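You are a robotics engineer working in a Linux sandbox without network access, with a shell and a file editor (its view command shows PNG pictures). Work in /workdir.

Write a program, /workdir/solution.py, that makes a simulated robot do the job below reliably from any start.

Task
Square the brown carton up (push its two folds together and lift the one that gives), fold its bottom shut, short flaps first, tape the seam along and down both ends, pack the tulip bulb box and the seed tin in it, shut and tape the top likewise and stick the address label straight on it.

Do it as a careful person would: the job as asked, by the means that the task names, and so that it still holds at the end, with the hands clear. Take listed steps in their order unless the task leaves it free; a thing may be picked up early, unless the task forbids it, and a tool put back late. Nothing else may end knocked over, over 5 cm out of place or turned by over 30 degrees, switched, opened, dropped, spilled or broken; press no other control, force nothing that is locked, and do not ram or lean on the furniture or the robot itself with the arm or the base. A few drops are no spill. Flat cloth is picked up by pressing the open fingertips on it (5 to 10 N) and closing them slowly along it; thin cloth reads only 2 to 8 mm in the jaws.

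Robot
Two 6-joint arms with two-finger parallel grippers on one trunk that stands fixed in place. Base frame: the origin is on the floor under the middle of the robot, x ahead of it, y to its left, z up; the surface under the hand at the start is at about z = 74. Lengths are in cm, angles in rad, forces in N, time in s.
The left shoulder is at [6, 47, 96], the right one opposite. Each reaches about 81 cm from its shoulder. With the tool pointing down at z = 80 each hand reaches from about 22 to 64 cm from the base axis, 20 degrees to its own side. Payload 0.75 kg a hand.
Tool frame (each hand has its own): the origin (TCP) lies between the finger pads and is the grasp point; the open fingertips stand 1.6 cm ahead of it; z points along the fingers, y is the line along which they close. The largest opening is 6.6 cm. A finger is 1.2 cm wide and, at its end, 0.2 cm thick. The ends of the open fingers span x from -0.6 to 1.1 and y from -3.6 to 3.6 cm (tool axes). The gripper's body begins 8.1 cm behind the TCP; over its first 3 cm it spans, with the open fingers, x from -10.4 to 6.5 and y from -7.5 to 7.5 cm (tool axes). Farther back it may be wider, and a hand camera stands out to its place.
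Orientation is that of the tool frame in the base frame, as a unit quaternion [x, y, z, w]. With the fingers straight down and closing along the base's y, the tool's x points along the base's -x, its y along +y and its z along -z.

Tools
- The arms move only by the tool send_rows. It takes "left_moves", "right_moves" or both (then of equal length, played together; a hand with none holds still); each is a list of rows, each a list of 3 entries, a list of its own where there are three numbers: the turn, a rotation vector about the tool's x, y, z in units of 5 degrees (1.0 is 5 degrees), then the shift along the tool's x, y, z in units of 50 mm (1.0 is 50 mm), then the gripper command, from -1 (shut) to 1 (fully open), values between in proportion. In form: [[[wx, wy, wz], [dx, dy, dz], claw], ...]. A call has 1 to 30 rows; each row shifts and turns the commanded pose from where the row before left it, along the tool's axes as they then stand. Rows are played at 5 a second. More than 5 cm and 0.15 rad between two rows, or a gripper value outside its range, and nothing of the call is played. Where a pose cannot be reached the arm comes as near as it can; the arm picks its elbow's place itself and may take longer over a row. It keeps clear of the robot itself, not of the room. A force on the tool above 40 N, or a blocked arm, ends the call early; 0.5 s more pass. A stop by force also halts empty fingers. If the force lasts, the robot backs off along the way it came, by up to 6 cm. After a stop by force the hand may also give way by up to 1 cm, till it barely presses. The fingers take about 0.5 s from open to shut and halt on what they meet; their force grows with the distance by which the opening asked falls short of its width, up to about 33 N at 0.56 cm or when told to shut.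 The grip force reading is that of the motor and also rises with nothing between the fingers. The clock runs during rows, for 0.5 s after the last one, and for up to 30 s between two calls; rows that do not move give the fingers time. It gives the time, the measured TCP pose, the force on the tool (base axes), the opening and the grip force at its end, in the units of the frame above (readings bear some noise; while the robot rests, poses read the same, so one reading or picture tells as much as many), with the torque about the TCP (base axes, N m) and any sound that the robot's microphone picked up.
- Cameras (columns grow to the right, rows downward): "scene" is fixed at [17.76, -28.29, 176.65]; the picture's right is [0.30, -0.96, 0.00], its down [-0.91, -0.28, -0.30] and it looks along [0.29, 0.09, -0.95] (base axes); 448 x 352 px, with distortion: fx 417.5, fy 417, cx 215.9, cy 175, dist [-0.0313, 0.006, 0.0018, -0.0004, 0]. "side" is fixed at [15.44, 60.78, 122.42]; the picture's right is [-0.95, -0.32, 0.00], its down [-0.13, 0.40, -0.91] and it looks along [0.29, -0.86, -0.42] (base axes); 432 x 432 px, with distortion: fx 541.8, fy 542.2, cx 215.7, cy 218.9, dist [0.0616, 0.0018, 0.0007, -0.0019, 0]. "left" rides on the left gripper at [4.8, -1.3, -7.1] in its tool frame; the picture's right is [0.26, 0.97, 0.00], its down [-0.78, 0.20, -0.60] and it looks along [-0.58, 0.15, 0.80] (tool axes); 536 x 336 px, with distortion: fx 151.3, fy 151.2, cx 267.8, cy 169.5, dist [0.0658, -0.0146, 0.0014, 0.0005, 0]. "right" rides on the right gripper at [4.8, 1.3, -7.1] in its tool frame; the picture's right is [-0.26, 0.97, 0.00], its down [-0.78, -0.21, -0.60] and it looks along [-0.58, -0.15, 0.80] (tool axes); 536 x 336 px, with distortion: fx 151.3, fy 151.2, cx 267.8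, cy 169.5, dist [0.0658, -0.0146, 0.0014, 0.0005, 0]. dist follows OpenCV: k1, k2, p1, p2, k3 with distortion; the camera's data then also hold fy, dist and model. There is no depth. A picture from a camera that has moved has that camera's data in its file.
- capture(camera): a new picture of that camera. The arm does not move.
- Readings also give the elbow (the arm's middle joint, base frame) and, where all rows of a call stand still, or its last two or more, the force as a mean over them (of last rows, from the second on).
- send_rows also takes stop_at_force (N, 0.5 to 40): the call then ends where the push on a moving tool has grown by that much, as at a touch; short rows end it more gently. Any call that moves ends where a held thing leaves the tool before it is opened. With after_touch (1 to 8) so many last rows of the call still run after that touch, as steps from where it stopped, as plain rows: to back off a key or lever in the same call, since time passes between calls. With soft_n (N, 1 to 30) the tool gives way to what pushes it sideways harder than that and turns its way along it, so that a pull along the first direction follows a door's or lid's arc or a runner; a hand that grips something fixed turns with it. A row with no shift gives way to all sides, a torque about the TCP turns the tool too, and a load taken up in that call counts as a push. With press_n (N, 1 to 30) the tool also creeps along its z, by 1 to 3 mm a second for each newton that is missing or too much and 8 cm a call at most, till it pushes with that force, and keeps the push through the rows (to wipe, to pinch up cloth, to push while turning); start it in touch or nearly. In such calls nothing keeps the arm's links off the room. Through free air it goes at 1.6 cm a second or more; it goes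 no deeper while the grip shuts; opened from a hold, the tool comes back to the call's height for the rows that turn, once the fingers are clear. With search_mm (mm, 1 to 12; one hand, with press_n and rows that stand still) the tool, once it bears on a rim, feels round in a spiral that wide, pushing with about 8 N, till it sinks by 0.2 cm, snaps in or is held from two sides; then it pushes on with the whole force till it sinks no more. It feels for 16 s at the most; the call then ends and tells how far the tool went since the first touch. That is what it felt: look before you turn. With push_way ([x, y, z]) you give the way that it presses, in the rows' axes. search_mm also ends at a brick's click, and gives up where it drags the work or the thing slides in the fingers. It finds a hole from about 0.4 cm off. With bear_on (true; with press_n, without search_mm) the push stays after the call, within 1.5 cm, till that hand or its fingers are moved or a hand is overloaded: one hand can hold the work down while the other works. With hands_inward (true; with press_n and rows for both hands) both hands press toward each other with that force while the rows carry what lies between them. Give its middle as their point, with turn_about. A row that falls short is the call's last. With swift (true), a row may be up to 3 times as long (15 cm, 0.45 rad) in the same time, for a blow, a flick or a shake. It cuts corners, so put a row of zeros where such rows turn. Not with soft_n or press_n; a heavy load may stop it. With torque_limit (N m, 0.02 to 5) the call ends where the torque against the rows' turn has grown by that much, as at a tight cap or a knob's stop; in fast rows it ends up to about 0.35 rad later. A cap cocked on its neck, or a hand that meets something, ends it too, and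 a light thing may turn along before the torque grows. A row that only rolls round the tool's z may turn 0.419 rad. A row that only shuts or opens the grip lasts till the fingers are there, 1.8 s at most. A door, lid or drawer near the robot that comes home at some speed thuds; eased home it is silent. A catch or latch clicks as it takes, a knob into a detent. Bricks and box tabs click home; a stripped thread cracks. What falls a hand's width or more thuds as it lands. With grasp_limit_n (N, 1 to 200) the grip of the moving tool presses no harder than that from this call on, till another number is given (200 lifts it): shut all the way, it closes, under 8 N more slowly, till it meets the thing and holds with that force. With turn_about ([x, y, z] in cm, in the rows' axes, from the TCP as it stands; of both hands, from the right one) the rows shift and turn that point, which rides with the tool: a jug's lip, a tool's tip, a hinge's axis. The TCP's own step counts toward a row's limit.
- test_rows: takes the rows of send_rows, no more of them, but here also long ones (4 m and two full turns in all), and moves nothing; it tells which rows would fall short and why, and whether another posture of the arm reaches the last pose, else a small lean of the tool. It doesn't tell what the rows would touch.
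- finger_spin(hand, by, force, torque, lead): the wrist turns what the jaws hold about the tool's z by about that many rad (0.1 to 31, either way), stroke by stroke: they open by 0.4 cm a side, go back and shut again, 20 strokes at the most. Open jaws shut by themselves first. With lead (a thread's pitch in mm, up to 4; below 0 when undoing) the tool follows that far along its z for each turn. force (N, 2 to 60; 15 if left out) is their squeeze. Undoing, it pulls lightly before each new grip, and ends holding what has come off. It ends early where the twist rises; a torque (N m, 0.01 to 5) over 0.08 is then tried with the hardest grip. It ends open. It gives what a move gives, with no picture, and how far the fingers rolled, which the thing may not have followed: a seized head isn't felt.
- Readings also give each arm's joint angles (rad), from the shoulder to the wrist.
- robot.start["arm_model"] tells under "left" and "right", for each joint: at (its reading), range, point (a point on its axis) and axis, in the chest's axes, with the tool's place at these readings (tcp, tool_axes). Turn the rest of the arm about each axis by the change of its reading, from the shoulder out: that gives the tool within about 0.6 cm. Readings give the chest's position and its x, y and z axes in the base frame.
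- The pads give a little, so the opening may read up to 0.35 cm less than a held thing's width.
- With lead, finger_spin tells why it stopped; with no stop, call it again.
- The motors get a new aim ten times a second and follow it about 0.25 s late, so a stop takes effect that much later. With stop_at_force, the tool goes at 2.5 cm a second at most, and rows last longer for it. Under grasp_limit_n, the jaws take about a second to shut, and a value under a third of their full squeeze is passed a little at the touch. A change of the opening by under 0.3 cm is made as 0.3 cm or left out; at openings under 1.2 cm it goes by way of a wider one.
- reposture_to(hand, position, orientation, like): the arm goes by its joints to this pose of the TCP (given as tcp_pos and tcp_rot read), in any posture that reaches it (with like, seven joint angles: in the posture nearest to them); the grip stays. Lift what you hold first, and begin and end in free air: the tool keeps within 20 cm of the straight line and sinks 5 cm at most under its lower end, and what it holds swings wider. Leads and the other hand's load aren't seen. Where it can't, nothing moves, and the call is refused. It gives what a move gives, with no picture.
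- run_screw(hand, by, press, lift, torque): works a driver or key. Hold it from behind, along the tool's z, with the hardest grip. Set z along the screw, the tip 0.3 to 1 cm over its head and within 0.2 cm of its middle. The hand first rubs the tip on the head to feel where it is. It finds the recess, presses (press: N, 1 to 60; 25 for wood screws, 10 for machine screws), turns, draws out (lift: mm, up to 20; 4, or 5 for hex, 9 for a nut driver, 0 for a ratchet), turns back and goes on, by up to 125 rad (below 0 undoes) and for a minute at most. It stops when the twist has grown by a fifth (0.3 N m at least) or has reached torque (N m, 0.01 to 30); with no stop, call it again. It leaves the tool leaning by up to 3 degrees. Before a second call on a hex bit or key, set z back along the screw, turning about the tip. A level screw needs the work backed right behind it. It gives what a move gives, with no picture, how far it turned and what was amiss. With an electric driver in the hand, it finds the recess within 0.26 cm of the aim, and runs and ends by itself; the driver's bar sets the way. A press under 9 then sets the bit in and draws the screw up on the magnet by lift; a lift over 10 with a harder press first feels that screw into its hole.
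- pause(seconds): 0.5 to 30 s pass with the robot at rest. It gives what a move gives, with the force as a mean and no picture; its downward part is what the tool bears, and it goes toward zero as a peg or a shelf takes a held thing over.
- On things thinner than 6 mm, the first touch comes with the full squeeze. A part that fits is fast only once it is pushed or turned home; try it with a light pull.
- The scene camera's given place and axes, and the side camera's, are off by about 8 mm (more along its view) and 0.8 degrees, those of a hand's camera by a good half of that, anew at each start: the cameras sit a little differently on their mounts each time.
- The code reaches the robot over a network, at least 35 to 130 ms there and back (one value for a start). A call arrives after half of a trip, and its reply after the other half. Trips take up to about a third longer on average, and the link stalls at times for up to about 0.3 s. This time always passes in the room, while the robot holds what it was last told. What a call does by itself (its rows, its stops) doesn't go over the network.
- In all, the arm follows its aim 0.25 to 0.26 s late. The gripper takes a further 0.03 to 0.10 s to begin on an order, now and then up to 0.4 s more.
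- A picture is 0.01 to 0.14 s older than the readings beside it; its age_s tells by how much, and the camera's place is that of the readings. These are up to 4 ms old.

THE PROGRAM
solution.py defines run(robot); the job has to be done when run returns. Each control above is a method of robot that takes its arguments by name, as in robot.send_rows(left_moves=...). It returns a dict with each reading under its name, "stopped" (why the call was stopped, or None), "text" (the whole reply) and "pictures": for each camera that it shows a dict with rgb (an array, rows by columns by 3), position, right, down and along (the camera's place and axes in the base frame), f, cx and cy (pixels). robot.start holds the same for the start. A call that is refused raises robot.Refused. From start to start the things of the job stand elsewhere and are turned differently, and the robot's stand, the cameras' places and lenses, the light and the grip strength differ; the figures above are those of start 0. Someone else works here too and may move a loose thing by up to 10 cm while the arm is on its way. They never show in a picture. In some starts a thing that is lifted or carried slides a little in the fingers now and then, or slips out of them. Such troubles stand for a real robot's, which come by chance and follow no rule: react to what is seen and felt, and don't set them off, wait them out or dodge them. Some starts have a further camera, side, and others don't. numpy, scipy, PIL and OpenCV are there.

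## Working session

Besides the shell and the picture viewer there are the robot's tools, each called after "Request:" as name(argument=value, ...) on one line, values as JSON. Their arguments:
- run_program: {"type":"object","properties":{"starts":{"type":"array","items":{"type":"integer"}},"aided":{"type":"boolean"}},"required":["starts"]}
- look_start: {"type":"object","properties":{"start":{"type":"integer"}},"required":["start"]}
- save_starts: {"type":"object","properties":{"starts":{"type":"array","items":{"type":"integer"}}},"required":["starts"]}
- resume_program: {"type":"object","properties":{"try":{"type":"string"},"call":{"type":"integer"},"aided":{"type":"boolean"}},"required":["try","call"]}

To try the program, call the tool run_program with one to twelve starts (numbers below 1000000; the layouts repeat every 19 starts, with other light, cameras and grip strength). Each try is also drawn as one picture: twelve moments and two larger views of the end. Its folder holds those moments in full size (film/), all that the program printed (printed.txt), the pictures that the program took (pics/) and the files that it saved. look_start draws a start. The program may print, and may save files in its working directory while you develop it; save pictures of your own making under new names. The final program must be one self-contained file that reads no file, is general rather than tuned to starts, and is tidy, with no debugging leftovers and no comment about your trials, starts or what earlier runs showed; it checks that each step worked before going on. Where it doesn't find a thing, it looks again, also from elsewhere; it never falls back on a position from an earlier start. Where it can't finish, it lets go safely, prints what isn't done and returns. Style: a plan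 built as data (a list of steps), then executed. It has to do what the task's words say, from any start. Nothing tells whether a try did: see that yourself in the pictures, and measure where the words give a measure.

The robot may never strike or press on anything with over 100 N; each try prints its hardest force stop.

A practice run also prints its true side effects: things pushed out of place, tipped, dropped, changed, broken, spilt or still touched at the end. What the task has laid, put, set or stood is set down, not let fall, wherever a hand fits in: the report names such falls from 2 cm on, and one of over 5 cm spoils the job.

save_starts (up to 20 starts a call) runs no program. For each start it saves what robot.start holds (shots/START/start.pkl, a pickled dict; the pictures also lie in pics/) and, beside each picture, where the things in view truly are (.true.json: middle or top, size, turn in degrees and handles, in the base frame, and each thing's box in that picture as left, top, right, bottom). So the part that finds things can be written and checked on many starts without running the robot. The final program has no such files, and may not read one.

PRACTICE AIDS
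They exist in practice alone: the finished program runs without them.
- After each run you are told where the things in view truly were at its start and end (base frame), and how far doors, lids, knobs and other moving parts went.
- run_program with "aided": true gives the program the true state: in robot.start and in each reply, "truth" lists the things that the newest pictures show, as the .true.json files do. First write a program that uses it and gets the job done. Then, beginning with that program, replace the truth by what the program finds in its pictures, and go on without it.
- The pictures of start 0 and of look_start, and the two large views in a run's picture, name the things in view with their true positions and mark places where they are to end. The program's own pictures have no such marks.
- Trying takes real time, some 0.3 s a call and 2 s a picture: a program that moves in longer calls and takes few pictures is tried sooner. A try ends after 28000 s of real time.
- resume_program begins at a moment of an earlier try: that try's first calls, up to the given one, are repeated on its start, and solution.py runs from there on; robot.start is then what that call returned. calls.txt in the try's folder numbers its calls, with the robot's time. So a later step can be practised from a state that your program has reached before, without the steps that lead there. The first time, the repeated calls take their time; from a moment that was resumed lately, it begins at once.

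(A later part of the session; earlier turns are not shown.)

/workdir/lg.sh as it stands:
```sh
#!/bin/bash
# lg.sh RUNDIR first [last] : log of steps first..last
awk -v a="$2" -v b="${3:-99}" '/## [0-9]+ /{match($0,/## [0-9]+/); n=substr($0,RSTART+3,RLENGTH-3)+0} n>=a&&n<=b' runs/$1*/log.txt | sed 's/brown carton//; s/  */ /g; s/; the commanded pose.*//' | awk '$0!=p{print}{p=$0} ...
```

```bash
cd /workdir && cat src/45_job.py && sed -n 1,140p src/30_camera.py
```

```text
# ---------------------------------------------------------------- finding the things

LOOKOUT = {"left": tip(vec(24, 14, 108), aim(-25, 78)), "right": tip(vec(26, -38, 108), aim(0, 78))}
ALL_ROUND = range(-180, 180, 10)
# Angles of an end's flaps (near, far, left and right), and by how much they vary.
OPEN, CREASED, STRAINED = (0, 0, 0, 0), (0, 0, 53, 53), (0, 12, 80, 80)
AJAR, HALF_SHUT, SHUT = (5, 50, 85, 85), (0, 90, 90, 90), (90, 90, 90, 90)
FLAP_PLAY = {OPEN: (0.7, 1, 3, 3), CREASED: (0.7, 1, 3, 3), STRAINED: (0.7, 15, 3, 3),
             AJAR: (20, 60, 3, 3), HALF_SHUT: (6, 1, 3, 3), SHUT: (0.1, 0.1, 0.1, 0.1)}
GUN_RESTS = (0, 0), (175, 0), (90, -7), (-90, 48), (-90, 27), (-90, -20), (0, 20), (180, 20)  # its roll and dip
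HELD = 34, 0, 0.2, 0.5, 0, 0  # how the gun mostly hangs in the pinch


def held_pose(angle, along, across, up, roll, yaw):
    """The gun in the tool's frame, swung by angle from the fingers' line."""
    R = turn(Y, angle - 90) @ rot(rad(vec(roll, 0, yaw)))
    return Pose(R @ vec(along, across, up), R)


class Job:
    """The robot and what is known of the things on its table."""

    def __init__(self, robot):
        self.rig = Rig(robot)
        self.eyes = Eyes(self.rig)
        self.attempt = 0  # of the step at hand
        self.table = self.leaflet = self.label = self.gun = None
        self.flat, self.angle = None, 0  # the lying carton's left fold, and how far it is raised
        self.box, self.flaps = None, OPEN  # the middle of the standing carton's upper creases, and the flaps there
        self.shear = 0  # how far it is out of square
        self.gun_tilt, self.gun_roll = None, 0  # the roll is 90 where the gun has fallen on edge, 180 on its other side
        self.held, self.slant = None, 0  # the gun in the right hand, and its angle to the fingers
        self.holding = None  # how the left hand holds the flaps down
        self.items, self.filled = {}, 0  # where the items are, and how much of the carton's floor they cover
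        self.places = {}  # where the carton is to be for each stage, and where the gun belongs
        self.label_skew = 0  # of the fingers that hold the label

    def look_out(self, hand):
        """A picture from a hand that is raised over the table."""
        self.rig.arms[hand].grip = 1
        self.rig.fly(**{hand: LOOKOUT[hand]})
        self.rig.stay(hand, rows=2)
        picture = self.eyes.look(hand)
        self.rig.park(hand)
        return picture

    def find(self, name, seek, needed, lookouts=HANDS):
        for hand in (None, *lookouts):
            picture = self.look_out(hand) if hand else self.eyes.look()
            place, extras, match = seek(picture)
            self.report(name, place, extras, match, picture)
            if match >= needed:
                return place, extras
        raise Trouble(f"the {name} is not to be seen")

    def fixtures(self, with_gun=True):
        return [STAND, MOUNT, *self.leaflet, *feeder_blocks(self.label), *(gun_blocks(self.gun) if with_gun else ())]

    def clearance(self, points, aim_at=None):
        """The gap between points and all things but the one that is aimed at."""
        blocks = self.fixtures(aim_at is not self.gun)
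        blocks += [item_block(item, place) for item, place in self.items.items() if item is not aim_at]
        above = 20 if self.holding else FLAP * (self.flaps != SHUT)
        blocks += [box_block(self.box, above)] if self.box not in (None, aim_at) else []
        return min(block.distance(points).min() for block in blocks)

    def find_table(self):
        """The table's outline, and the leaflet that leans at its back."""
        picture, grid = self.eyes.look(), floor_grid()
        wood = morph(morph(is_green(picture.sample(picture.log, grid)), cv2.MORPH_CLOSE, 3), cv2.MORPH_OPEN, 7)
        if wood.sum() * CELL**2 < 1500:
            raise Trouble("the table is not to be seen")
        self.table = ConvexHull(grid[wood, :2]).equations
        pale = (picture.sample(picture.shades["pale"], grid) > 0) & (self.inland(grid) > 0)
        for block in feeder_blocks(self.label):
            pale &= block.distance(grid, level=True) > 5
        sheet, self.leaflet = largest(morph(pale, cv2.MORPH_CLOSE, 3)), []
        if sheet.sum() * CELL**2 > 130:
            middle, (s, t), yaw = cv2.minAreaRect(grid[sheet, :2].astype(np.float32))
            self.leaflet = [Block(Place(vec(*middle, TABLE) + 0.5 * z * X, yaw), both_ways(s / 2), both_ways(t / 2), (0, z + 4))
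                            for z in (0, 4, 8, 12)]

    def inland(self, points):
        """How far within the table's outline points lie."""
        return -(points[..., :2] @ self.table[:, :2].T + self.table[:, 2]).max(-1)

    def at_box(self, points):
        return box_block(self.box).distance(points, level=True) < 2 if self.box else False

    def find_label(self):
        self.label, _ = self.find("label", lambda picture: locate(
            [picture], label_shape, search(picture, feeder_shape(), LABEL_LEVEL, ALL_ROUND, self.at_box)), 0.55)

    def find_gun(self):
        """One view is enough for a gun that lies where it belongs; it takes two to tell how a fallen one rests."""
        def shape(*rest):
            return gun_shape(gun_rest(*rest))

        def guesses(view, rest):
            first = search(view, shape(*rest)[:2], TABLE, ALL_ROUND, self.at_box)
            return first, search(view, shape(*rest)[:2], TABLE, ALL_ROUND, self.at_box, first.p)

        def fitted(views, rests, give):
            return best_fit(locate(views, shape, guess, rest, (3, 3, 10, give, give))
                            for view, rest in product(views, rests) for guess in guesses(view, rest))

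        def seek(picture):
            pictures.append(picture)
            place, rest, match = fitted([picture], GUN_RESTS[:1], 0.01)
            if not home or match > 0.55 and norm(place.p - home.p) < 4:
                return place, rest, match
            return fitted(pictures, GUN_RESTS, 4) if len(pictures) > 1 else (place, rest, 0)

        pictures, home = [], self.places and self.places["gun"].moved(z=TABLE - GUN_LEVEL)
        place, (roll, dip) = self.find("tape gun", seek, 0.34, ["right"])
        lift, self.gun_tilt = gun_rest(roll, dip)
        self.gun, self.gun_roll = place.moved(*lift), 90 * round(abs(roll) / 90)

    @property
    def gun_at_home(self):
        home = self.places["gun"]
        return self.gun_roll == 0 and norm(self.gun.at(9) - home.at(9)) < 4 and abs(wrap(self.gun.yaw - home.yaw)) < 20

    def seek_item(self, picture, item):
        near = [(block, 7) for block in self.leaflet] + [(block, 1) for block in feeder_blocks(self.label)]
        near += [(item_block(TULIPS, self.items[TULIPS]), 1)] if item == TIN else []

        def barred(points):
            return np.any([self.inland(points) < -1, *[block.distance(points, level=True) < by for block, by in near]], 0)

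        guesses = [search(picture, item_shape(item), TABLE, range(0, 180, 10) if item.oblong else [0], barred)]
        guesses += [self.items[item]] if item in self.items else []
        return best_fit(locate([picture], lambda: item_shape(item), guess) for guess in guesses)

    def find_item(self, item):
        self.items[item], _ = self.find(item.name, lambda picture: self.seek_item(picture, item), 0.6)
        return self.items[item]

    def confirm_item(self, item):
        """Make sure, from the left hand just over it, that an item is still where it was seen."""
        picture, place = self.eyes.look("left"), self.items[item]
        seen, _, match = locate([picture], lambda: item_shape(item), place)
        self.report(item.name, seen, (), match, picture)
        if match < 0.65 or norm(seen.p - place.p) > 0.9 or item.oblong and abs(seen.yaw - place.yaw) > 8:
            raise Trouble(f"the {item.name} has been moved")

    def cover(self, shade, place, *halves):
        """How much of a level rectangle shows a shade, and how much does not."""
        picture, points = self.eyes.look(), place.world(cuboid(*[np.arange(-half, half, CELL) for half in halves], 0))
        shown = picture.sample(picture.shades[shade], points[None]) > 0.5
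        self.trace("floor", shown.sum() * CELL**2, (~shown).sum() * CELL**2)
        return shown.sum() * CELL**2, (~shown).sum() * CELL**2

    def find_lying_carton(self):
        """From above, raised walls can look like a shifted carton; so they are also seen from the left."""
        angles, aside = ((2,), []) if self.angle < 8 else ((2, 15, 23, 33, 48, 68, 87, 105), [self.look_out("left")])

        def merit(found):
            place, (angle,), match = found
            return match - (min(0.03 * norm(place.p - self.flat.p) + 0.003 * abs(angle - self.angle), 0.15) if self.flat else 0)

        def seek(picture):
            return max((locate([picture, *aside], tube_shape, search(picture, tube_shape(angle), TABLE, range(-135, -39, 5)),
                               [angle], (3, 3, 10, min(angle / 2, 6))) for angle in angles), key=merit)

        self.flat, (self.angle,) = self.find("lying carton", seek, 0.6)

    def seek_box(self, picture, near, flaps):
        """Fit the standing carton near a place; failing that, where the most card shows, turned ever further."""
        level, shut = near.p[2], flaps == SHUT
        loose = level == ON_FLAPS and not shut
        grid = floor_grid((TABLE + level + FLAP * (not shut)) / 2)
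        card = (picture.sample(picture.shades["card"], grid) > 0) & (self.inland(grid) > -8)
        outline = largest(morph(ndimage.binary_fill_holes(card), cv2.MORPH_OPEN, 8))
        middle = (*grid[outline, :2].mean(0), level) if outline.any() else near.p

        def fitted(guess, shear=0):
            return locate([picture], lambda *x: box_shape(level, *x), guess,
                          (shear, *flaps, 0, 0), (2, 2, 8, 1 + 7 * loose, *FLAP_PLAY[flaps], 0.12, 0.12))

        fits = [fitted(near)] + [fitted(Place(middle, near.yaw + by)) for by in (0, -25, 25)]
        if best_fit(fits)[-1] < 0.7:
            fits += [fitted(Place(middle, near.yaw + by), 15 * loose) for by in range(-80, 81, 20)]
        return best_fit(fits)

    def find_box(self, near, flaps, lookouts=HANDS):
        self.box, (self.shear, *_) = self.find(
            "standing carton", lambda picture: self.seek_box(picture, near, flaps), 0.5 if flaps == SHUT else 0.6, lookouts)
        self.flaps = flaps

    def find_gun_in_hand(self):
        """See how far the gun has swung in the pinch, from above and from between the left fingers."""
        tool, pictures = self.rig.right.pose, [self.eyes.look(), self.eyes.look("left")]
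        shape = gun_shape() + [("card", cuboid((21, 24.3), (-2.2, -2), (-2.4, 2.4)))]

        def model(x):
            held = held_pose(*x)
            return [(shade, (corners @ held.R.T + held.p) @ tool.R.T + tool.p) for shade, corners in shape]

        x, match = best_fit(fit(pictures, model, vec(angle, *HELD[1:]), (8, 0.5, 0.2, 0.3, 1.5, 1.5))
                            for angle in range(20, 70, 8))
        self.report("held", None, x, match, pictures[0])
        if match < 0.08:
            raise Trouble("the tape gun is not to be seen in the hand")
        self.hold_gun(held_pose(*x))

    def hold_gun(self, held):
        self.held = held
        self.slant = deg(np.arctan2(held.R[0, 0], held.R[2, 0]))
        self.rig.right.bear(GUN_WEIGHT, *[held.p + held.R @ point for point in (GUN_CENTRE, ROLLER)])


# ---------------------------------------------------------------- pictures and calibration

CELL = 0.25  # cell size of top views
TABLE_COLOUR = vec(4.55, 4.82, 4.57)  # logarithms of its red, green and blue
SURVEY = {  # joint angles that show each hand camera the table in many ways
    "left": [(-1.0, 0.35, 1.6, 0.6, 0.7, -1.85), (-0.78, 0.35, 1.4, -0.1, 1.2, -0.85),
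             (-1.0, 0.7, 1.05, -0.8, 0.6, -0.7), (-0.9, 0.25, 1.6, -0.05, 1.0, 0.2),
             (-0.45, 0.05, 1.95, -0.85, 1.05, 0.9), (-1.1, 0.45, 1.25, 0.05, 1.3, 1.4),
             (-0.76, 0.3, 1.5, -0.1, 1.15, 2.1), (-0.8, 0.4, 1.35, -0.75, 0.7, 2.6)],
    "right": [(0.15, -0.24, 2.17, 0.0, 1.17, -1.9), (0.8, -0.05, 1.95, -0.1, 1.05, -1.2),
              (0.5, 0.05, 2.05, 0.85, 0.9, -0.1), (0.65, -0.05, 2.1, -0.45, 0.9, 0.5),
              (-0.05, -0.2, 2.3, 1.25, 1.4, 0.85), (-0.3, -0.2, 2.25, 1.05, 1.0, 1.4),
              (0.9, 0.5, 1.1, -0.2, 1.4, 1.65), (0.7, 0.1, 1.6, 0.0, 1.35, 2.3)]}


class Picture:
    """A picture with its camera's place."""

    covered = True  # whether the grey arms may hide something in it

    def __init__(self, data, cast=0):
        log = np.log(np.asarray(data["rgb"], np.float32) + 12)
        table = (log @ (-1, 2, -1) > 0.3) & (log[..., 1] - log[..., 0] > 0.04)
        self.cast = np.median(log[table], 0) - TABLE_COLOUR if table.mean() > 0.01 else cast
        self.log = (log - self.cast).astype(np.float32)  # with the table as the measure of the light
        self.p = vec(*data["position"])
        self.R = frame(vec(*data["along"]), vec(*data["right"]))
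        self.K = np.array([[data["f"], 0, data["cx"]], [0, data.get("fy", data["f"]), data["cy"]], [0, 0, 1]])
        self.dist = vec(*data.get("dist", [0] * 5))

    @cached_property
    def shades(self):
        """For each kind of surface, how much each pixel looks like it, from -1 to 1."""
        red, green, blue = np.moveaxis(self.log, -1, 0)
        warm, yellow, light = red - green, green - blue, (self.log - TABLE_COLOUR).mean(-1)

        def shade(*terms):
            return np.clip(np.min(terms, 0), -1, 1).astype(np.float32)

        colourless = shade((warm + 0.13) / 0.1, (0.16 - warm) / 0.08, (0.21 - yellow) / 0.1)
        return {"card": shade((warm + 0.02) / 0.15, (yellow - 0.18) / 0.12),
                "lit card": shade((warm + 0.02) / 0.15, (light - 0.05) / 0.3),
                "red": shade((warm - 0.35) / 0.2, (0.36 - yellow) / 0.2),
                "grey": shade((warm + 0.16) / 0.06, (0.12 - warm) / 0.06, (0.13 - yellow) / 0.06, (0.05 - light) / 0.15),
                "metal": shade(colourless, (light + 0.12) / 0.2),
                "pale": shade(colourless, (light - 0.05) / 0.25),
                "paper": shade(colourless, (light - 0.3) / 0.3)}

    def nudge(self, by):
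        self.p, self.R = self.p + by[:3], rot(by[3:]) @ self.R

    def pixel(self, points):
        local = (np.asarray(points) - self.p) @ self.R
        x, y = np.moveaxis(local[..., :2] / np.maximum(local[..., 2:], 1e-3), -1, 0)
        k1, k2, p1, p2, k3 = self.dist
        r = np.minimum(x * x + y * y, 4.5)
        gain = 1 + r * (k1 + r * (k2 + r * k3))
        bent = [x * gain + 2 * p1 * x * y + p2 * (r + 2 * x * x), y * gain + p1 * (r + 2 * y * y) + 2 * p2 * x * y]
        return np.stack(bent, -1) * np.diag(self.K)[:2] + self.K[:2, 2]

    def ray(self, pixels):
        pixels = np.asarray(pixels, float)
        flat = cv2.undistortPoints(pixels.reshape(-1, 1, 2), self.K, self.dist).reshape(pixels.shape)
        return np.concatenate([flat, np.ones_like(flat[..., :1])], -1) @ self.R.T

    def ground(self, pixels, z):
        """Where the rays through these pixels meet height z."""
        ray = self.ray(pixels)
        return self.p + ray * (z - self.p[2]) / ray[..., 2:]

    def sample(self, image, points):
        """The image's values at a two-dimensional array of points."""
        where = np.clip(self.pixel(points), -9, 2000).astype(np.float32)
        return cv2.remap(image, where[..., 0], where[..., 1], cv2.INTER_LINEAR)


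def floor_grid(z=TABLE, cell=CELL):
    x, y = np.meshgrid(np.arange(85, 10, -cell), np.arange(50, -85, -cell), indexing="ij")
    return np.stack([x, y, np.full_like(x, z)], -1)


def morph(mask, operation, radius):
    size = 2 * int(radius) + 1
    disk = cv2.getStructuringElement(cv2.MORPH_ELLIPSE, (size, size))
    return cv2.morphologyEx(mask.astype(np.uint8), operation, disk) > 0


def largest(mask):
    labels, count = ndimage.label(mask)
    return labels == 1 + np.argmax(np.bincount(labels.ravel())[1:]) if count else mask


def blur(image, sigma):
    return cv2.GaussianBlur(image.astype(np.float32), (0, 0), sigma)


def is_green(log):
    return (log[..., 1] - log[..., 0] > 0.13) & (log[..., 1] - log[..., 2] > 0.05)


def is_brown(log):
    warmth = log[..., 0] - log[..., 1]
    return (warmth > 0.08) & (warmth < 0.45) & (log[..., 1] - log[..., 2] > 0.2)


def table_map(scene):
    """Points on the table and the flat carton, and which of them are that."""
    points = floor_grid()
    log = scene.sample(scene.log, points)
    card = morph(largest(morph(is_brown(log), cv2.MORPH_OPEN, 4)), cv2.MORPH_CLOSE, 8)
    wood = largest(morph(is_green(log), cv2.MORPH_CLOSE, 2))
    points[..., 2] += blur(morph(card, cv2.MORPH_DILATE, 1), 2)
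    return points, morph(morph(wood | card, cv2.MORPH_CLOSE, 3), cv2.MORPH_ERODE, 4)


def drift(points, camera):
    """How what is seen at points of a level plane drifts as the camera shifts and turns."""
    ray = points - camera
    move = np.concatenate([np.broadcast_to(np.eye(3), (len(ray), 3, 3)), np.cross(np.eye(3), ray[:, None])], 1)
    return move[..., :2] - ray[:, None, :2] * move[..., 2:] / ray[:, None, 2:]


def mismatch(scene, picture, flat, points, usable, scale):
    """Normal equations, in both cameras' poses, of the difference between their top views."""
    ray = points - picture.p
    near = norm(ray, axis=-1)
    seen = (usable & (picture.sample(flat, points) > 0.9) & (-ray[..., 2] > 0.33 * near)).astype(np.float32)
    if seen.sum() * CELL**2 < 300:
        return None
    crop = ndimage.find_objects(seen.astype(int))[0]
    points, seen, shrink = points[crop], seen[crop], max(1, int(scale / CELL / 1.2))

    def small(image):
        size = (image.shape[1] // shrink, image.shape[0] // shrink)
        return cv2.resize(image.astype(np.float32), size, interpolation=cv2.INTER_AREA)

    weight, cells = small(seen), small(points)
    cell, inside = abs(cells[0, 0, 0] - cells[1, 0, 0]), weight > 0.9
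```

```bash
cd /workdir && cat dev.py | head -150; cat mk.py; cat e6.py; cat e.py; cat ma.sh; cat t94.py t95.py
```

```text
# ---------------- development harness (not part of the final program)
import warnings; warnings.simplefilter("ignore")
import os,pickle,base64,zlib,time,traceback,io
np.set_printoptions(suppress=True,precision=2,linewidth=200)
_print=print
MOCK=bool(os.environ.get('MOCK')); TRACE=set(); LOG=[]
def log(*a,end='\n'): LOG.append(' '.join(map(str,a))+end); MOCK and _print(*a,end=end)
def flush():
    if not MOCK: open('log.txt','w').write(''.join(LOG))
class Proxy:
    def __init__(s,robot,n=0): s.r=robot; s.n=n; s.start=robot.start; s.Refused=robot.Refused; s.truth={}; s.all={}; s.t=0; s.pics=0; s.note(robot.start)
    def note(s,r):
        if isinstance(r.get('truth'),list) and r['truth']: s.truth={t['name']:t for t in r['truth']}; s.all.update(s.truth)
        if 'left_tcp_pos' in r: s.last=r; s.t=r.get('t',0)
    def __getattr__(s,k):
        if k.startswith('__') or k=='r': raise AttributeError(k)
        def f(**kw):
            s.n+=1
            try: r=getattr(s.r,k)(**kw)
            except s.Refused as e: log('  REFUSED',s.n,k,kw.get('hand'),np.round(s.last[kw['hand']+'_joint angles'],2) if 'hand' in kw else '',np.round(kw.get('like',0),2),e); raise
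            s.note(r); s.pics+=k=='capture'
            ex=[l[:200] for l in r.get('text','').split('\n') if l.strip() and 'stops so far' not in l and not l.startswith(('t:','left_','right_','left joints','right joints','chest ','truth','picture'))] if k!='capture' else []
            if ex and not MOCK: log('  [',s.n,ex,']') if 'heard' not in ex[0] or len(ex)>1 else log(ex[0][7:].upper(),end=' ')
            return r
        return f
    def __getstate__(s): return {'n':s.n,'all':s.all,'last':{k:v for k,v in s.last.items() if k!='pictures'}}
Eyes.__getstate__=lambda s:{**s.__dict__,'latest':{}}
class _P(pickle.Pickler):
    def persistent_id(s,o):
        if isinstance(o,(type,type(log))) and globals().get(o.__name__) is o and o.__module__==__name__: return o.__name__
class _U(pickle.Unpickler):
    def persistent_load(s,n): return globals()[n]
def ck(job,name):
    if not MOCK: f=io.BytesIO(); _P(f).dump(job); open(f'ck_{name}.bin','wb').write(zlib.compress(f.getvalue()))
    log(f'== {name} call {job.rig.robot.n} t {job.rig.robot.t:.0f}'); flush()
def restore(robot):
    job=_U(io.BytesIO(zlib.decompress(base64.b64decode(SAVED)))).load(); old=job.rig.robot.__dict__
    if MOCK: robot.load(old['last'],old['all'],{h:a.sent for h,a in job.rig.arms.items()})
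    job.rig.robot=Proxy(robot,old['n']); job.rig.robot.all={**old['all'],**job.rig.robot.all}; job.rig.robot.last=old['last']; job.rig.heard=''; job.__dict__.setdefault('holding',False); job.places.setdefault('gun',job.gun); [a.__dict__.setdefault('unsure',False) for a in job.rig.arms.values()]; return job
def show(job,*hands,tag=''):
    for h in hands:
        a=job.rig.arms[h]; p,t=a.pose,a.target
        log(f' {tag}{h[0]} tip',tip_of(t).round(1),'err',(tip_of(p)-tip_of(t)).round(2),deg(rotvec(p.R@t.R.T)).round(1),'F',a.force.round(0),'w',a.width)
def tbox(T):
    T={k[13:]:v for k,v in T.items() if k.startswith('brown carton')}
    ax=lambda **S:unit(sum(s*vec(*T[n.replace('_',' ')]['axis']) for n,s in S.items() if n.replace('_',' ') in T))
    a=ax(left_wall=-1,right_wall=-1,back_wall=-1)
    e=ax(front_bottom_flap=-1,back_bottom_flap=1,front_top_flap=1,back_top_flap=-1)
    u=ax(left_bottom_flap=1,right_bottom_flap=-1,left_top_flap=-1,right_top_flap=1)
    c=np.mean([vec(*T[n]['centre'])+d for n,d in (('left wall',10.68*e),('right wall',-10.68*e),('back wall',-7.68*u),('',7.68*u)) if n in T],0)
    e=unit(e-a*(a@e)); return c,np.column_stack([e,a,np.cross(e,a)]),deg(np.arccos(e@u))
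def describe(T):
    s=' '.join(f"{n[13:].replace(' wall','W').replace(' bottom flap','B').replace(' top flap','T')}={t['now']:.0f}" for n,t in sorted(T.items()) if "now" in t and (abs(t["now"])>2.5 or "wall" in n) and n[13:] not in ("back wall","right wall"))
    try: c,R,th=tbox(T); s+=f" c={c.round(1)} yaw={wrap(azimuth(R[:,0])+90,180)-90:.0f} ez={R[2,0]:.2f} a={R[:,1].round(2)}"
    except Exception: pass
    return s
def state(job,*cams,tag=''):
    r=job.rig.robot; T={}
    for c in cams or ('scene',): r.truth={}; r.capture(camera=c); T.update(r.truth)
    r.truth=T; log('   ',tag,describe(T)); return T
def gun_pose(job,cam='right'):
    r=job.rig.robot
    if cam: r.capture(camera=cam)
    g=r.all['red tape gun']; P=job.rig.right.pose; h=vec(*g['handles'][0]); d=vec(*g['centre'])-h
    w=unit(np.cross(d,P.R[:,1])); u=turn(w,-deg(np.arctan2(1.8,9.35)))@unit(d); G=np.column_stack([u,np.cross(w,u),w]); return Pose(P.R.T@(h-P.p),P.R.T@G)
pl=lambda p:f"({p.p[0]:.1f},{p.p[1]:.1f},{p.yaw:.0f})"
def report(job,name,place,extras,match,picture):
    r=job.rig.robot; T=r.truth; s=f"   see {name} {pl(place) if place else ''} {np.round(extras,1) if len(extras) else ''} m={match:.2f} #{r.n}"
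    try:
        if name=='held': h=gun_pose(job,None); s+=f" true {deg(np.arctan2(h.R[0,0],h.R[2,0])):.1f} {(h.R.T@h.p).round(1)} roller err {(held_pose(*extras).p+held_pose(*extras).R@ROLLER-h.p-h.R@ROLLER).round(1)}"
        elif 'carton' in name:
            s+=' | '+describe(T); w=T['brown carton']
            if name[0]=='l': s+=f" front err {(place.at(LONG)-w['centre'])[:2].round(1)} {wrap(place.yaw-w['yaw'],90):.1f}"
            else: l=place.local(vec(*w['centre'])); s+=f" wall {l.round(1)} {wrap(place.yaw-w['yaw'],180):.1f}"
        else:
            t=T[{'label':'address label','tape gun':'red tape gun'}.get(name,name)]; c=t['handles'][0] if name=='tape gun' else t['centre']
            s+=f" err {(place.p-c)[:2].round(1)} {wrap(place.yaw-t['yaw'],90):.0f}"
    except Exception as e: pass
    log(s)
Job.report=report
def trace(job,k,*a):
    arm=job.rig.right; box=job.box; r=job.rig.robot
    if k=='step':
        if a[0]>FIRST: ck(job,str(a[0])); globals()['FIRST']=a[0]
        log('##',a[0],PLAN[a[0]].what)
        if MOCK: r.r.step=a[0]
        return
    if k=='places': log('   places',{n:pl(p) for n,p in job.places.items()},'from',pl(job.flat),'leaflet',[(pl(b.place),b.half.round()) for b in job.leaflet[:1]]); return
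    if k in('misfit','floor','az','pinch'): log('  ',k,*[np.round(x,{'misfit':0,'az':2}.get(k,1)) for x in a]); return
    if MOCK: return
    if k=='hands': show(job,*HANDS); return
    aided=bool(r.all) and k in TRACE
    if k=='roller':
        f=lambda P:box.local(P.p+P.R@arm.lever).round(1); s=''
        if aided: h=gun_pose(job); P=arm.pose; G=box.R.T@P.R@h.R; s=f"true {box.local(P.p+P.R@(h.p+h.R@ROLLER)).round(1)} lean {deg(np.arctan2(G[0,0],-G[2,0])):.0f}"
        log('  ',f(arm.target),f(arm.pose),(box.R.T@arm.force).round(),arm.width,s,'Mz',round(-100*arm.pose.R[:,2]@r.last['right_moment']))
        if 'slide' in TRACE:
            L=job.rig.left; r.truth={}; r.capture(camera='scene'); T=r.truth; s=''
            try: c,R,th=tbox(T); s=f"box {box.local(c).round(1)} yaw {wrap(azimuth(R[:,0])-box.yaw,180):.0f} ez {R[2,0]:.2f} "+' '.join(f"{n[13]}{n.split()[-2][0].upper()}{t['now']:.0f}" for n,t in sorted(T.items()) if 'flap' in n and 'now' in t)
            except Exception: pass
            log('        L',box.local(tip_of(L.pose)).round(1),(box.R.T@L.force).round(),s)
            job.rolls=getattr(job,'rolls',0)+1
            if job.rolls==globals().get('ROLLS'): raise KeyError('enough')
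        return
    if k=='item': show(job,'left')
    if not aided: return
    if k in('box','tube'): show(job,*HANDS); state(job,'scene')
    if k=='label': r.capture(camera='scene'); l=r.all['address label']; log('   label',box.local(vec(*l['centre'])).round(1),round(wrap(l['yaw']+90-box.yaw)),l['tilt'],l['foot_top_z'])
    if k=='item': r.capture(camera='left'); t=r.all[a[0].name]; log('    item',t['centre'],t['yaw'],t['tilt'],box and box.local(vec(*t['centre'])).round(1))
    if k=='gun': r.capture(camera='right'); g=r.all['red tape gun']; log('  gun',g['handles'][0],g['yaw'],g['tilt'],g['foot_top_z']); show(job,'right')
Job.trace=trace

def go(robot,first=0,last=99,job=None):
    global print
    job=job or (restore(robot) if 'SAVED' in globals() else Job(Proxy(robot))); globals()['JOB']=job
    if MOCK: robot.job=job
    def print(*a): log(*a); MOCK or _print(*a)
    try:
        globals()['FIRST']=first
        n=carry_out(job,PLAN[:last],first)
        if n: print('GAVE UP at',PLAN.index(n[0]))
        else: ck(job,str(len(PLAN[:last])))
    except Exception as e:
        if MOCK: raise
        print('CRASH',repr(e)[:200]); log(traceback.format_exc())
    flush(); return job
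DATA=[]
def _note(s,r,hands,o=Rig.note):
    if not MOCK and not r['stopped']:
        for h in hands:
            a=s.arms[h]; q=np.delete(r[h+'_joint angles'],2)*JOINT_SIGN[h]; c=inverse(h,a.sent,q)
            if c is not None: DATA.append(np.r_[FIRST,s.robot.n,h=='right',q,c,a.goal,r[h+'_ft_force'],r[h+'_moment'],a.push,a.lever,a.weight*a.centre])
    return o(s,r,hands)
Rig.note=_note
_flush=flush
def flush():
    _flush()
    if not MOCK: np.save('data.npy',np.array(DATA))
def trace_both(job,tag):
    b=job.box; r=job.rig.robot; r.truth={}; r.capture(camera='scene'); T=r.truth; s=''
    try: c,R,th=tbox(T); s=f"box {b.local(c).round(1)} yaw {wrap(azimuth(R[:,0])-b.yaw,180):.0f} tilt {deg(b.R.T@R[:,1])[:2].round()} th {th:.0f} "+' '.join(f"{n[13]}{n.split()[-2][0].upper()}{t['now']:.0f}" for n,t in sorted(T.items()) if 'flap' in n and 'now' in t and abs(t['now'])>2)
    except Exception: pass
    log(tag,*[f"{b.local(tip_of(a.pose)).round(1)} F{(-b.R.T@a.force).round()}" for a in job.rig.arms.values()],job.rig.right.width,job.rig.right.squeeze,s)
# mk.py EXP [N... | RUN:CK] : build solution.py from src/*.py + dev.py + EXP; dry-run it
import sys,glob,base64,subprocess,os
s=''.join(open(f).read() for f in sorted(glob.glob('src/[0-8]*.py')))+open('dev.py').read(); a=sys.argv[2:]
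if a and ':' in a[0]:
    r,c=a[0].split(':'); d=(glob.glob(f'runs/{r}') or glob.glob(f'runs/{int(r):03d}_*'))[0]
    s+=f"SAVED={base64.b64encode(open(f'{d}/ck_{c}.bin','rb').read())!r}\n"
    print(os.path.basename(d),[l for l in open(d+'/log.txt') if f'== {c} ' in l][-1:]); a=[str(int(d.split('start')[-1])%19)]
open('solution.py','w').write(s+open(sys.argv[1]).read())
if a: subprocess.run(['python3','mock2.py',*a])
TRACE={'roller','slide'}
def run(robot):
    go(robot,0,24)
TRACE={'tube','box','gun','label'}
def run(robot):
    go(robot)
#!/bin/bash
export OMP_NUM_THREADS=1 OPENBLAS_NUM_THREADS=1
python3 mock2.py 0 1 2 3 4 5 6 7 8 9 > /tmp/m1.txt 2>&1 &
python3 mock2.py 10 11 12 13 14 15 16 17 18 > /tmp/m2.txt 2>&1; wait; cat /tmp/m1.txt /tmp/m2.txt | sed "s/'//g; s/leaflet \[.*\]))\]//; s/calls //; s/rows //"
import re,glob,sys
for f in sorted(sum([glob.glob(f'runs/{r}_start*/log.txt') for r in sys.argv[1:]],[])):
    t=open(f).read(); s=f.split('/')[1][-3:]
    for n in (12,22):
        for m in re.finditer(rf'## {n} .*?\n(.*?)(?=## \d+ |\Z)',t,re.S):
            c=[l.count('RIP') for l in m.group(1).split('\n') if 'Mz' in l]
            s+=' '+''.join(map(str,c)).replace('0','.')+f'={m.group(1).count("RIP")}'
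    print(s)
import re,glob,sys
for f in sorted(sum([glob.glob(f'runs/{r}_start*/log.txt') for r in sys.argv[1:]],[])):
    t=open(f).read(); s=f.split('/')[1][-3:]
    for n in (12,22):
        for m in re.finditer(rf'## {n} .*?\n(.*?)(?=## \d+ |\Z)',t,re.S):
            s+=' |'
            for l in m.group(1).split('\n'):
                if 'Mz' in l:
                    a=[list(map(float,x.split())) for x in re.findall(r'\[([^\]]*)\]',l)[:3]]
                    if abs(a[0][2]-1.2)<0.06 and abs(a[0][0])<11: s+=f" {a[2][2]:.0f}"+'r'*('RIP' in l)
    print(s)
```

```bash
cd /workdir && python3 mk.py e.py; ./ma.sh 2>&1 | cut -c1-150
```

```text
0 460 3315 20s {7.stand_carton r stand: 0.5}
1 460 3321 19s {7.stand_carton r stand: 0.6}
2 459 3286 19s {25.take_label l stand: 0.4}
3 444 3190 18s {7.stand_carton r stand: 0.5}
4 429 3100 19s {7.stand_carton r stand: 0.5, 14.go r gun: 0.4}
5 460 3289 20s {7.stand_carton r stand: 0.5}
6 444 3158 20s {7.stand_carton r stand: 0.3}
7 444 3207 20s {13.return_gun r mount: 0.7, 23.return_gun r mount: 0.7}
8 444 3163 21s {7.stand_carton r stand: 0.5}
9 430 3132 19s {7.stand_carton r stand: 0.7}
10 445 3220 20s {}
11 461 3280 18s {2.carry l feeder: 0.1, 7.stand_carton r mount: 0.5}
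12 443 3152 19s {}
13 447 3195 19s {7.stand_carton r room2: 0.0, 7.stand_carton r mount: -1.7, 19.stroke l room1: 0.02, 20.shift_hold l room1: 0.01, 22.shift_hold l room
14 444 3217 19s {7.stand_carton r mount: 0.4}
15 442 3252 20s {}
16 432 3183 20s {}
17 442 3216 22s {6.overbend_carton l feeder: 0.5, 14.go l feeder: -0.1, 14.turn_over l feeder: 0.0, 17.shift_carton l feeder: 0.2, 25.take_label l sta
18 446 3260 20s {7.stand_carton r stand: 0.5}
```

```bash
cd /workdir && W=170 ./lg.sh 154_start374 22 22 | grep -v "^ *L " | head -70; python3 t94.py 151 154; python3 t95.py 151 154
```

```text
## 22 tape the top
 [-14. 0. -5.] [-13.2 -0.3 -5.7] [-9. 5. -3.] 2.17 true [-12.8 -0.5 -5.1] lean 0 Mz 4
 [-12.6 0.1 -5. ] [-12.7 0.1 -5.1] [-8. 3. -2.] 2.17 true [-12.3 -0.2 -4.5] lean -2 Mz 2
RIP [-9.9 0.1 -5. ] [-10.1 -0. -5.1] [-12. 3. -4.] 2.27 true [-11.9 0. -4.7] lean -4 Mz -59
 [-9.9 0.1 -4.5] [-10.1 0.1 -4.2] [-5. -0. -7.] 2.27 true [-12. 0.2 -3.9] lean -4 Mz -52
RIP [-9.9 0.1 -3.9] [-10.1 0.2 -3.7] [-6. 1. -7.] 2.27 true [-12. 0.2 -3.4] lean -4 Mz -54
RIP [-9.9 -0. -1.2] [-10.2 0.1 -0.9] [-5. 1. -8.] 2.27 true [-11.9 0.1 -0.6] lean -5 Mz -54
 [-11.3 -0.1 -0.3] [-11. 0.1 -0.2] [-5. 2. -3.] 2.2 true [-11.7 0.3 0.2] lean -4 Mz -5
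 [-11.5 -0.1 2. ] [-11.6 -0.1 2.1] [-3. 2. -8.] 2.17 true [-11.6 0. 2.5] lean -5 Mz 7
 [-9. -0.1 2. ] [-9. -0.4 2.1] [-8. 5. -1.] 2.17 true [-9. -0.2 2.5] lean -5 Mz 6
 [-9.4 0.1 1.2] [-9.3 -0.6 1.1] [ 1. -0. -3.] 2.17 true [-9.3 -0.3 1.5] lean -5 Mz 10
RIP [-7.1 0.4 1.2] [-6.8 -0.1 0.9] [-5. 3. 2.] 2.17 true [-6.7 0.1 1.3] lean -6 Mz 4
RIP RIP [-4.3 0.4 1.2] [-4. -0. 0.9] [-5. 3. 2.] 2.17 true [-4. 0.1 1.3] lean -6 Mz 6
RIP [-1.6 0.4 1.2] [-1.5 -0.2 0.9] [-5. 4. 2.] 2.17 true [-1.4 -0.1 1.3] lean -6 Mz 3
RIP [1.2 0.5 1.2] [ 1.2 -0.1 0.9] [-5. 3. 4.] 2.17 true [ 1.5 -0.3 1.3] lean -6 Mz -1
RIP [3.9 0.6 1.2] [ 3.9 -0. 0.9] [-4. 3. 6.] 2.17 true [ 4. -0. 1.3] lean -7 Mz 1
RIP [6.7 0.6 1.2] [ 6.7 -0. 0.9] [-4. 3. 5.] 2.17 true [ 6.7 -0. 1.3] lean -7 Mz 4
RIP [9.4 0.6 1.2] [ 9.6 -0. 0.9] [-3. 3. 3.] 2.17 true [ 9.8 -0. 1.3] lean -6 Mz 7
 [10. 0.6 1.7] [10.1 0.5 2. ] [-2. 3. -3.] 2.17 true [10.3 0.4 2.4] lean -8 Mz 4
 [13.6 0.4 2.4] [13.5 0.2 2.2] [-3. -3. -4.] 2.17 true [13.9 0.2 2.1] lean -69 Mz 24
 [13.8 0.3 -0.7] [13.5 0.2 -0.9] [-2. -1. -2.] 2.17 true [13.9 0.3 -1.4] lean -88 Mz 24
RIP [12.1 0.2 -0.7] [11.7 -0.2 -0.7] [ 9. 2. -8.] 2.17 true [12.1 -0.1 -1.3] lean -89 Mz 23
 [12.1 0.3 -1.3] [11.6 -0.1 -1.2] [ 4. -2. -1.] 2.17 true [12.1 0. -1.9] lean -88 Mz 25
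RIP [12.1 0.3 -1.9] [11.6 -0. -1.7] [ 3. -2. -1.] 2.17 true [12. 0.1 -2.3] lean -89 Mz 21
 [12.1 0.3 -2.5] [11.7 -0. -2.4] [ 3. -1. -0.] 2.17 true [12.1 0.2 -3.1] lean -88 Mz 22
 [12.1 0.3 -3.1] [11.7 0. -3. ] [ 3. -2. -2.] 2.17 true [12.1 0. -3.7] lean -88 Mz 24
RIP [12.1 0.3 -3.7] [11.7 0.1 -3.7] [ 3. -1. -2.] 2.17 true [12.1 0.1 -4.3] lean -88 Mz 29
 [12.1 0.3 -4.3] [11.3 -0.2 -4.1] [ 4. 3. -6.] 2.17 true [12.2 -0. -4.4] lean -48 Mz 30
SNAP [12.1 0.4 -4.3] [11.3 0.3 -3.8] [ 2. 1. -8.] 2.17 true [12.3 0.5 -4. ] lean -38 Mz 33
== 23 call 783 t 1179
314 ..1.11...11111111...1.1...1..=14 ..11.1....1.111111...1.1..1..=13
315 ..1.11...11111111...11..1..=14 ..1.11....1111111...1.1..1..=13
316 ..1...1....11111111...1...1..=12 ..1.11....1111111...1..1...=12
318 ..1.11...11111111...1...1..=13 ..1.11.1..1111111...1...1...=13
319 ...1.11...11111111...1.....=12 ..11.1....1111111...1.1...=12
320 ..11.1....2111111...1.1..1...=14 ..11.1.....1111111...1.1...1..=13
321 ..11.1...11111111...1.1.1..=14 ..1..11....1111111...1.1..1..=13
322 ..1.11...11111111...1.1..1...=14 ..1.11....1111111...1...11=13
323 ..11.1...11111111...1.1..1..=14 ..1.11....1111111...1.1...1..=13
327 ...111...11111111...1.1.1...=14 ..12.....11111111...1.1..=13
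330 ..1.11...11111111...1...1..=13 ..21.1...11111111...1.1.1..=15
336 ....111...11111111...1.......=12 ..11.1...11111111...1.1..=13
374 ..11.1....1211111...1.1..1..=14 ..1.11....1211111...1.1..1..=14
314 | 3r 5r 6r 6r 4r 6r 6r 2r | -3 2r 2 4r 3r 3r 3r 5r 4r
315 | 6r 5r 5r 6r 5r 4r 5r 6r | -1 3r 5r 3r 4r 4r 4r 5r
316 | 1r 5r 4r 5r 5r 3r 4r 5r | -2 2r 3r 4r 5r 5r 4r 7r
318 | 4r 4r 3r 5r 5r 6r 6r 6r | -2 4r 3r 4r 4r 4r 5r 4r
319 | 6r 6r 6r 5r 6r 6r 5r 5r | -1 2r 2r 4r 4r 6r 6r 6r
320 | 4 5r 4r 3r 6r 5r 4r 5r | -0 2 4r 2r 3r 4r 4r 3r 5r
321 | 4r 4r 4r 5r 5r 4r 6r 3r | -1 3r 4r 3r 4r 5r 4r 6r
322 | 6r 6r 5r 4r 5r 4r 5r 5r | -1 5r 3r 3r 2r 5r 5r 4r
323 | 4r 4r 4r 5r 4r 4r 6r 5r | -2 2r 2r 3r 4r 3r 3r 3r
327 | 8r 6r 5r 6r 6r 4r 4r 6r | 7r 5r 4r 5r 4r 4r 5r 7r
330 | 6r 4r 4r 4r 4r 6r 5r 4r | 5r 4r 5r 5r 5r 6r 4r 5r
336 | 9r 9r 6r 7r 5r 5r 4r 5r | 6r 6r 5r 5r 4r 6r 4r 6r
374 | -1 0r 3r 4r 4r 4r 4r 5r | -3 2r 2r 2r 4r 6r 5r 3r
```

```bash
cd /workdir && grep -n "^def \|^class " src/60_close.py && sed -n '/^def across_seam/,/^def turn_over/p' src/60_close.py | head -190
```

```text
5:def beside_flap(angle, radius, off):
10:def at_short_flap(box, side, angle, az, pitch, off=0.4, up=0):
15:def at_far_flap(box, angle, off=0.5, back=0):
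22:def across_seam(box):
26:def round_gun(box):
30:def beside_seam(box):
35:def crease_short_flaps(job):
63:def pin_short_flaps(job):
121:def fold_far_flap(job):
157:def catch_far_flap(job):
171:def fold_near_flap(job, force):
191:def shift_hold(rig, hand, way, force, grip=1):
200:def hand_over_flaps(job):
def across_seam(box):
    return box.tool(6.6, -1, 0.4, -35, 28)


def round_gun(box):
    return box.tool(5.5, 9.5, 0.4, -18, 28)


def beside_seam(box):
    pose = box.tool(1, 5.7, 0.4, -42, 28)
    return shifted(pose, -box.way(np.clip(stretch("left", pose) - 57.5, 0, 4)))


def crease_short_flaps(job):
    """Fold both short flaps in at once, so that the pushes cancel; the spread fingertips keep the walls square.
    Where the carton is well out of square, the jaws straddle its sharp corners, so that the pushes square it."""
    rig, box = job.rig, job.box
    skew = np.sign(job.shear) * (abs(job.shear) > 7)

    def hand(side, angle, off=0.5, up=0):
        inward, z = beside_flap(angle, np.interp(angle, (60, 96), (6.2, 4.6)), off)
        s, t = LONG - inward - 0.6 * abs(skew), skew * (WIDE - 2.5 + 0.3 * off - 0.35 * up)
        return box.tool(side * s, side * t, z - 0.4 + up, 90 + 90 * side + 10 * skew, 60)

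    def go(*stages, push=0, **options):
        rig.move(left=[hand(-1, *stage) for stage in stages], right=[hand(1, *stage) for stage in stages],
                 push={"left": box.way(push), "right": box.way(-push)}, **options)

    rig.left.grip = rig.right.grip = 1
    rig.fly(**{name: [hand(side, 0, 3, 8), hand(side, 0, 2), hand(side, 96)] for name, side in zip(HANDS, (-1, 1))})
    go((0, 2))
    rig.settle(*HANDS)
    go((0, 0.8), step=1.3)
    go((16,), push=3, step=1)
    go((32,), (48,), push=2.5, step=1)
    job.trace("box")
    go((64,), (80,), (96,), step=1, hold=5)
    job.trace("box")
    go((60, 1), (40, 2.5, 2), (0, 4, 10), step=2)


def pin_short_flaps(job):
    """Overbend the right short flap, hold the left one, and wedge the right fingers between their tips."""
    rig, box = job.rig, job.box

    def left(angle, off=0.4, up=0):
        return at_short_flap(box, -1, angle, -25, np.interp(angle, (45, 100), (20, 25)), off, up)

    def right(angle, off=0.4, up=0):
        return at_short_flap(box, 1, angle, 0, np.interp(angle, (110, 150), (60, 78)), off, up)

    def wedge(z, roll=-90, s=0):
        return box.tool(s, -3.9, z, 180, 90, roll)

    def level():
        """The wedge with the flaps level: the narrower the jaws, the farther up the tapered fingers the flaps are."""
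        return wedge(max(rig.right.width - 6.55, -2.45))

    def spread(z):
        """Open the jaws between the flaps' tips till they stall or the flaps lift the hand; give their width."""
        rig.jaws(right=grip_for(3.6))
        rig.move(right=wedge(z), step=1)
        rig.settle("right")
        height = rig.right.pose.p[2]
        for width in np.arange(3.92, 6.6, 0.32):
            before = rig.right.width
            rig.jaws(rows=1, right=grip_for(width))
            if rig.right.width - before < 0.17 or rig.right.pose.p[2] > height + 0.3:
                break
        job.trace("az", z, width, rig.right.width, rig.right.pose.p[2] - height)
        return rig.right.width

    over = [wedge(9, 90, 5), wedge(9, 0, 5), wedge(9, -90, 5), wedge(5), wedge(2)]
    rig.left.grip = rig.right.grip = -1
    rig.fly(left=[left(45, 1, 8), left(100), at_far_flap(box, 0, 2.5, 12), at_far_flap(box, 90),
                  across_seam(box), beside_seam(box)],
            right=[right(45, 1, 10), right(150), *over, wedge(-2)])
    rig.move(left=left(40, 1, 1), right=right(40, 1, 1))
    rig.settle(*HANDS, within=0.25)
    angles = range(60, 151, 15)
    rig.move(step=1, hold=15, push={"left": -7 * Z},
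             left=[left(min(angle, 100)) for angle in angles], right=[right(angle) for angle in angles])
    rig.move(left=left(82), push={"left": -3 * Z})
    rig.move(right=[right(120), right(90, 1.5), right(70, 2, 1), *over], swing=0.14)
    rig.settle("right")
    expect(spread(-0.3) < 5.6 or spread(-1.1) < 5.9, "the fingers did not catch the short flaps")
    width = rig.right.width
    rig.jaws(rows=1, right=grip_for(width - 0.35))
    rig.jaws(rows=1, right=grip_for(width + 0.08))
    rig.move(right=level(), step=0.5, hold=1, push={"right": -4 * Z})
    for _ in range(3):
        above = rig.right.pose.p[2] - level().p[2]
        if above > 0.15:
            rig.move(right=shifted(rig.right.target, -min(above, 0.5) * Z), hold=1)
    rig.move(right=level())
    expect(rig.right.pose.p[2] < level().p[2] + 0.8, "the short flaps did not go down")
    rig.move(left=[left(80, 1.2), shifted(left(80, 1.7), box.way(-8))], push={"left": 0 * Z})


def fold_far_flap(job):
    """One left finger folds the far long flap; the other then hooks the far wall."""
    rig, box, wedge = job.rig, job.box, job.rig.right.target

    def lag():
        return box.R.T @ (rig.left.pose.p - rig.left.target.p)

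    def stroke():
        """Tell whether the flap went down; where it jams, the right hand's camera makes more room for it."""
        rig.move(left=at_far_flap(box, 0, 2))
        rig.settle("left")
        rig.move(left=at_far_flap(box, 0))
        for angle in (20, 45, 70, 90):
            rig.move(left=at_far_flap(box, angle), right=rig.right.target, step=0.7,
                     push={"left": -9 * box.way(0, cos(angle), sin(angle)), "right": box.way(0, 5 * cos(angle), -4)})
            job.trace("az", angle, lag())
            if lag()[1] > 0.9:  # a short flap that stands too high is in the way
                sink = np.clip(box.local(tip_of(rig.right.pose))[2] - max(rig.right.width - 7, -2.7), 0, 0.45)
                rig.move(right=shifted(rig.right.target, -sink * Z), hold=4)
            if norm(lag()) > 2.8 or angle >= 70 and (norm(lag()) > 2 or lag()[2] < -1):
                rig.move(left=rig.left.pose, right=shifted(wedge, box.way(0, -0.6, 0.3)), step=1,
                         push={"left": 0 * Z, "right": -4 * Z})
                rig.move(left=[shifted(rig.left.target, box.way(-4, 0, 8)), shifted(at_far_flap(box, 0, 2), 4 * Z)], step=1.5)
                return False
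        return True

    rig.move(left=[at_far_flap(box, 0, 2.5, back) for back in (12, 3)], grip={"left": 1})
    job.flaps = STRAINED
    expect(stroke() or stroke(), "the far flap did not fold")
    job.flaps = AJAR
    rig.press(left=-13 * Z)
    rig.jaws(rows=2, right=-0.5)
    rig.move(right=[shifted(rig.right.target, box.way(*by)) for by in ((0, 0, 2), (0, -0.5, 5), (8, 0, 14))],
             step=1.5, push={"right": 0 * Z})


def catch_far_flap(job):
    """Press the folded far flap down again, while the right fingers keep the carton from sliding away."""
    rig, box = job.rig, job.box
    way = [at_far_flap(box, angle) for angle in (20, 45, 70, 90)]
    backing = best_way(rig.right, ([box.tool(-4, -WIDE - off, z, az, pitch) for off, z in ((2.5, 9), (2.5, -2), (0.6, -2))]
                                   for pitch, az in product((45, 35), (105, 120, 90))))
    rig.left.grip, rig.right.grip = 1, -1
    rig.fly(left=[shifted(way[0], 6 * Z), *way, across_seam(box), beside_seam(box)], right=backing)
    rig.move(right=backing[1:], step=1.5)
    rig.move(left=way, step=1, push={"left": -5 * Z})
    rig.press(left=-13 * Z)
    rig.move(right=backing[::-1], step=1.5)


def fold_near_flap(job, force):
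    rig, box = job.rig, job.box

    def right(angle, off=0.4):
        inward, z = beside_flap(angle, np.interp(angle, (10, 90), (6.5, 4.5)), off)
        return box.tool(0, inward + 3.3 - WIDE, z, 180, 55)

    rig.right.grip = 1
    rig.fly(right=[shifted(right(0, 2.8), box.way(2, 0, 10)), right(0, 2.8), right(90)])
    rig.move(right=right(0, 2.8))
    rig.settle("right")
    rig.move(right=right(0))
    hook = rig.left.target
    for angle in (20, 45, 70, 90):
        rig.move(left=hook, right=right(angle), step=0.7,
                 push={"left": box.way(0, -1.2 * force * cos(angle), -13),
                       "right": force * box.way(0, cos(angle), -sin(angle))})
    rig.press(right=-14 * Z)


def shift_hold(rig, hand, way, force, grip=1):
    """Lift a hand off the carton, take it over the poses of way, and press it down at the last."""
    rig.press(rows=1, **{hand: 0 * Z})
    rig.move(grip={hand: grip}, **{hand: [shifted(pose, 2.3 * Z) for pose in (rig.arms[hand].target, *way)]})
    rig.settle(hand, within=0.25)
    rig.move(step=1, **{hand: way[-1]})
    rig.press(rows=3, **{hand: -force * Z})


def hand_over_flaps(job):
    """Hand over hand, till the left fingers hold both flaps near the right end."""
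    rig, box = job.rig, job.box
    shift_hold(rig, "left", [box.tool(-6, 0, 0.4, -25, 26)], 15)
    shift_hold(rig, "right", [box.tool(9.7, 0.6, 0.4, 180, 50)], 14)
    card, hole = job.cover("card", box.moved(t=-2.2), 2, 1.4)
    expect(card > 2 * hole, "the gap between the short flaps still shows")
    shift_hold(rig, "left", [across_seam(box)], 20)
    rig.move(right=[shifted(rig.right.target, box.way(*by)) for by in ((0, 0, 2), (8, 0, 14))], push={"right": 0 * Z})
```

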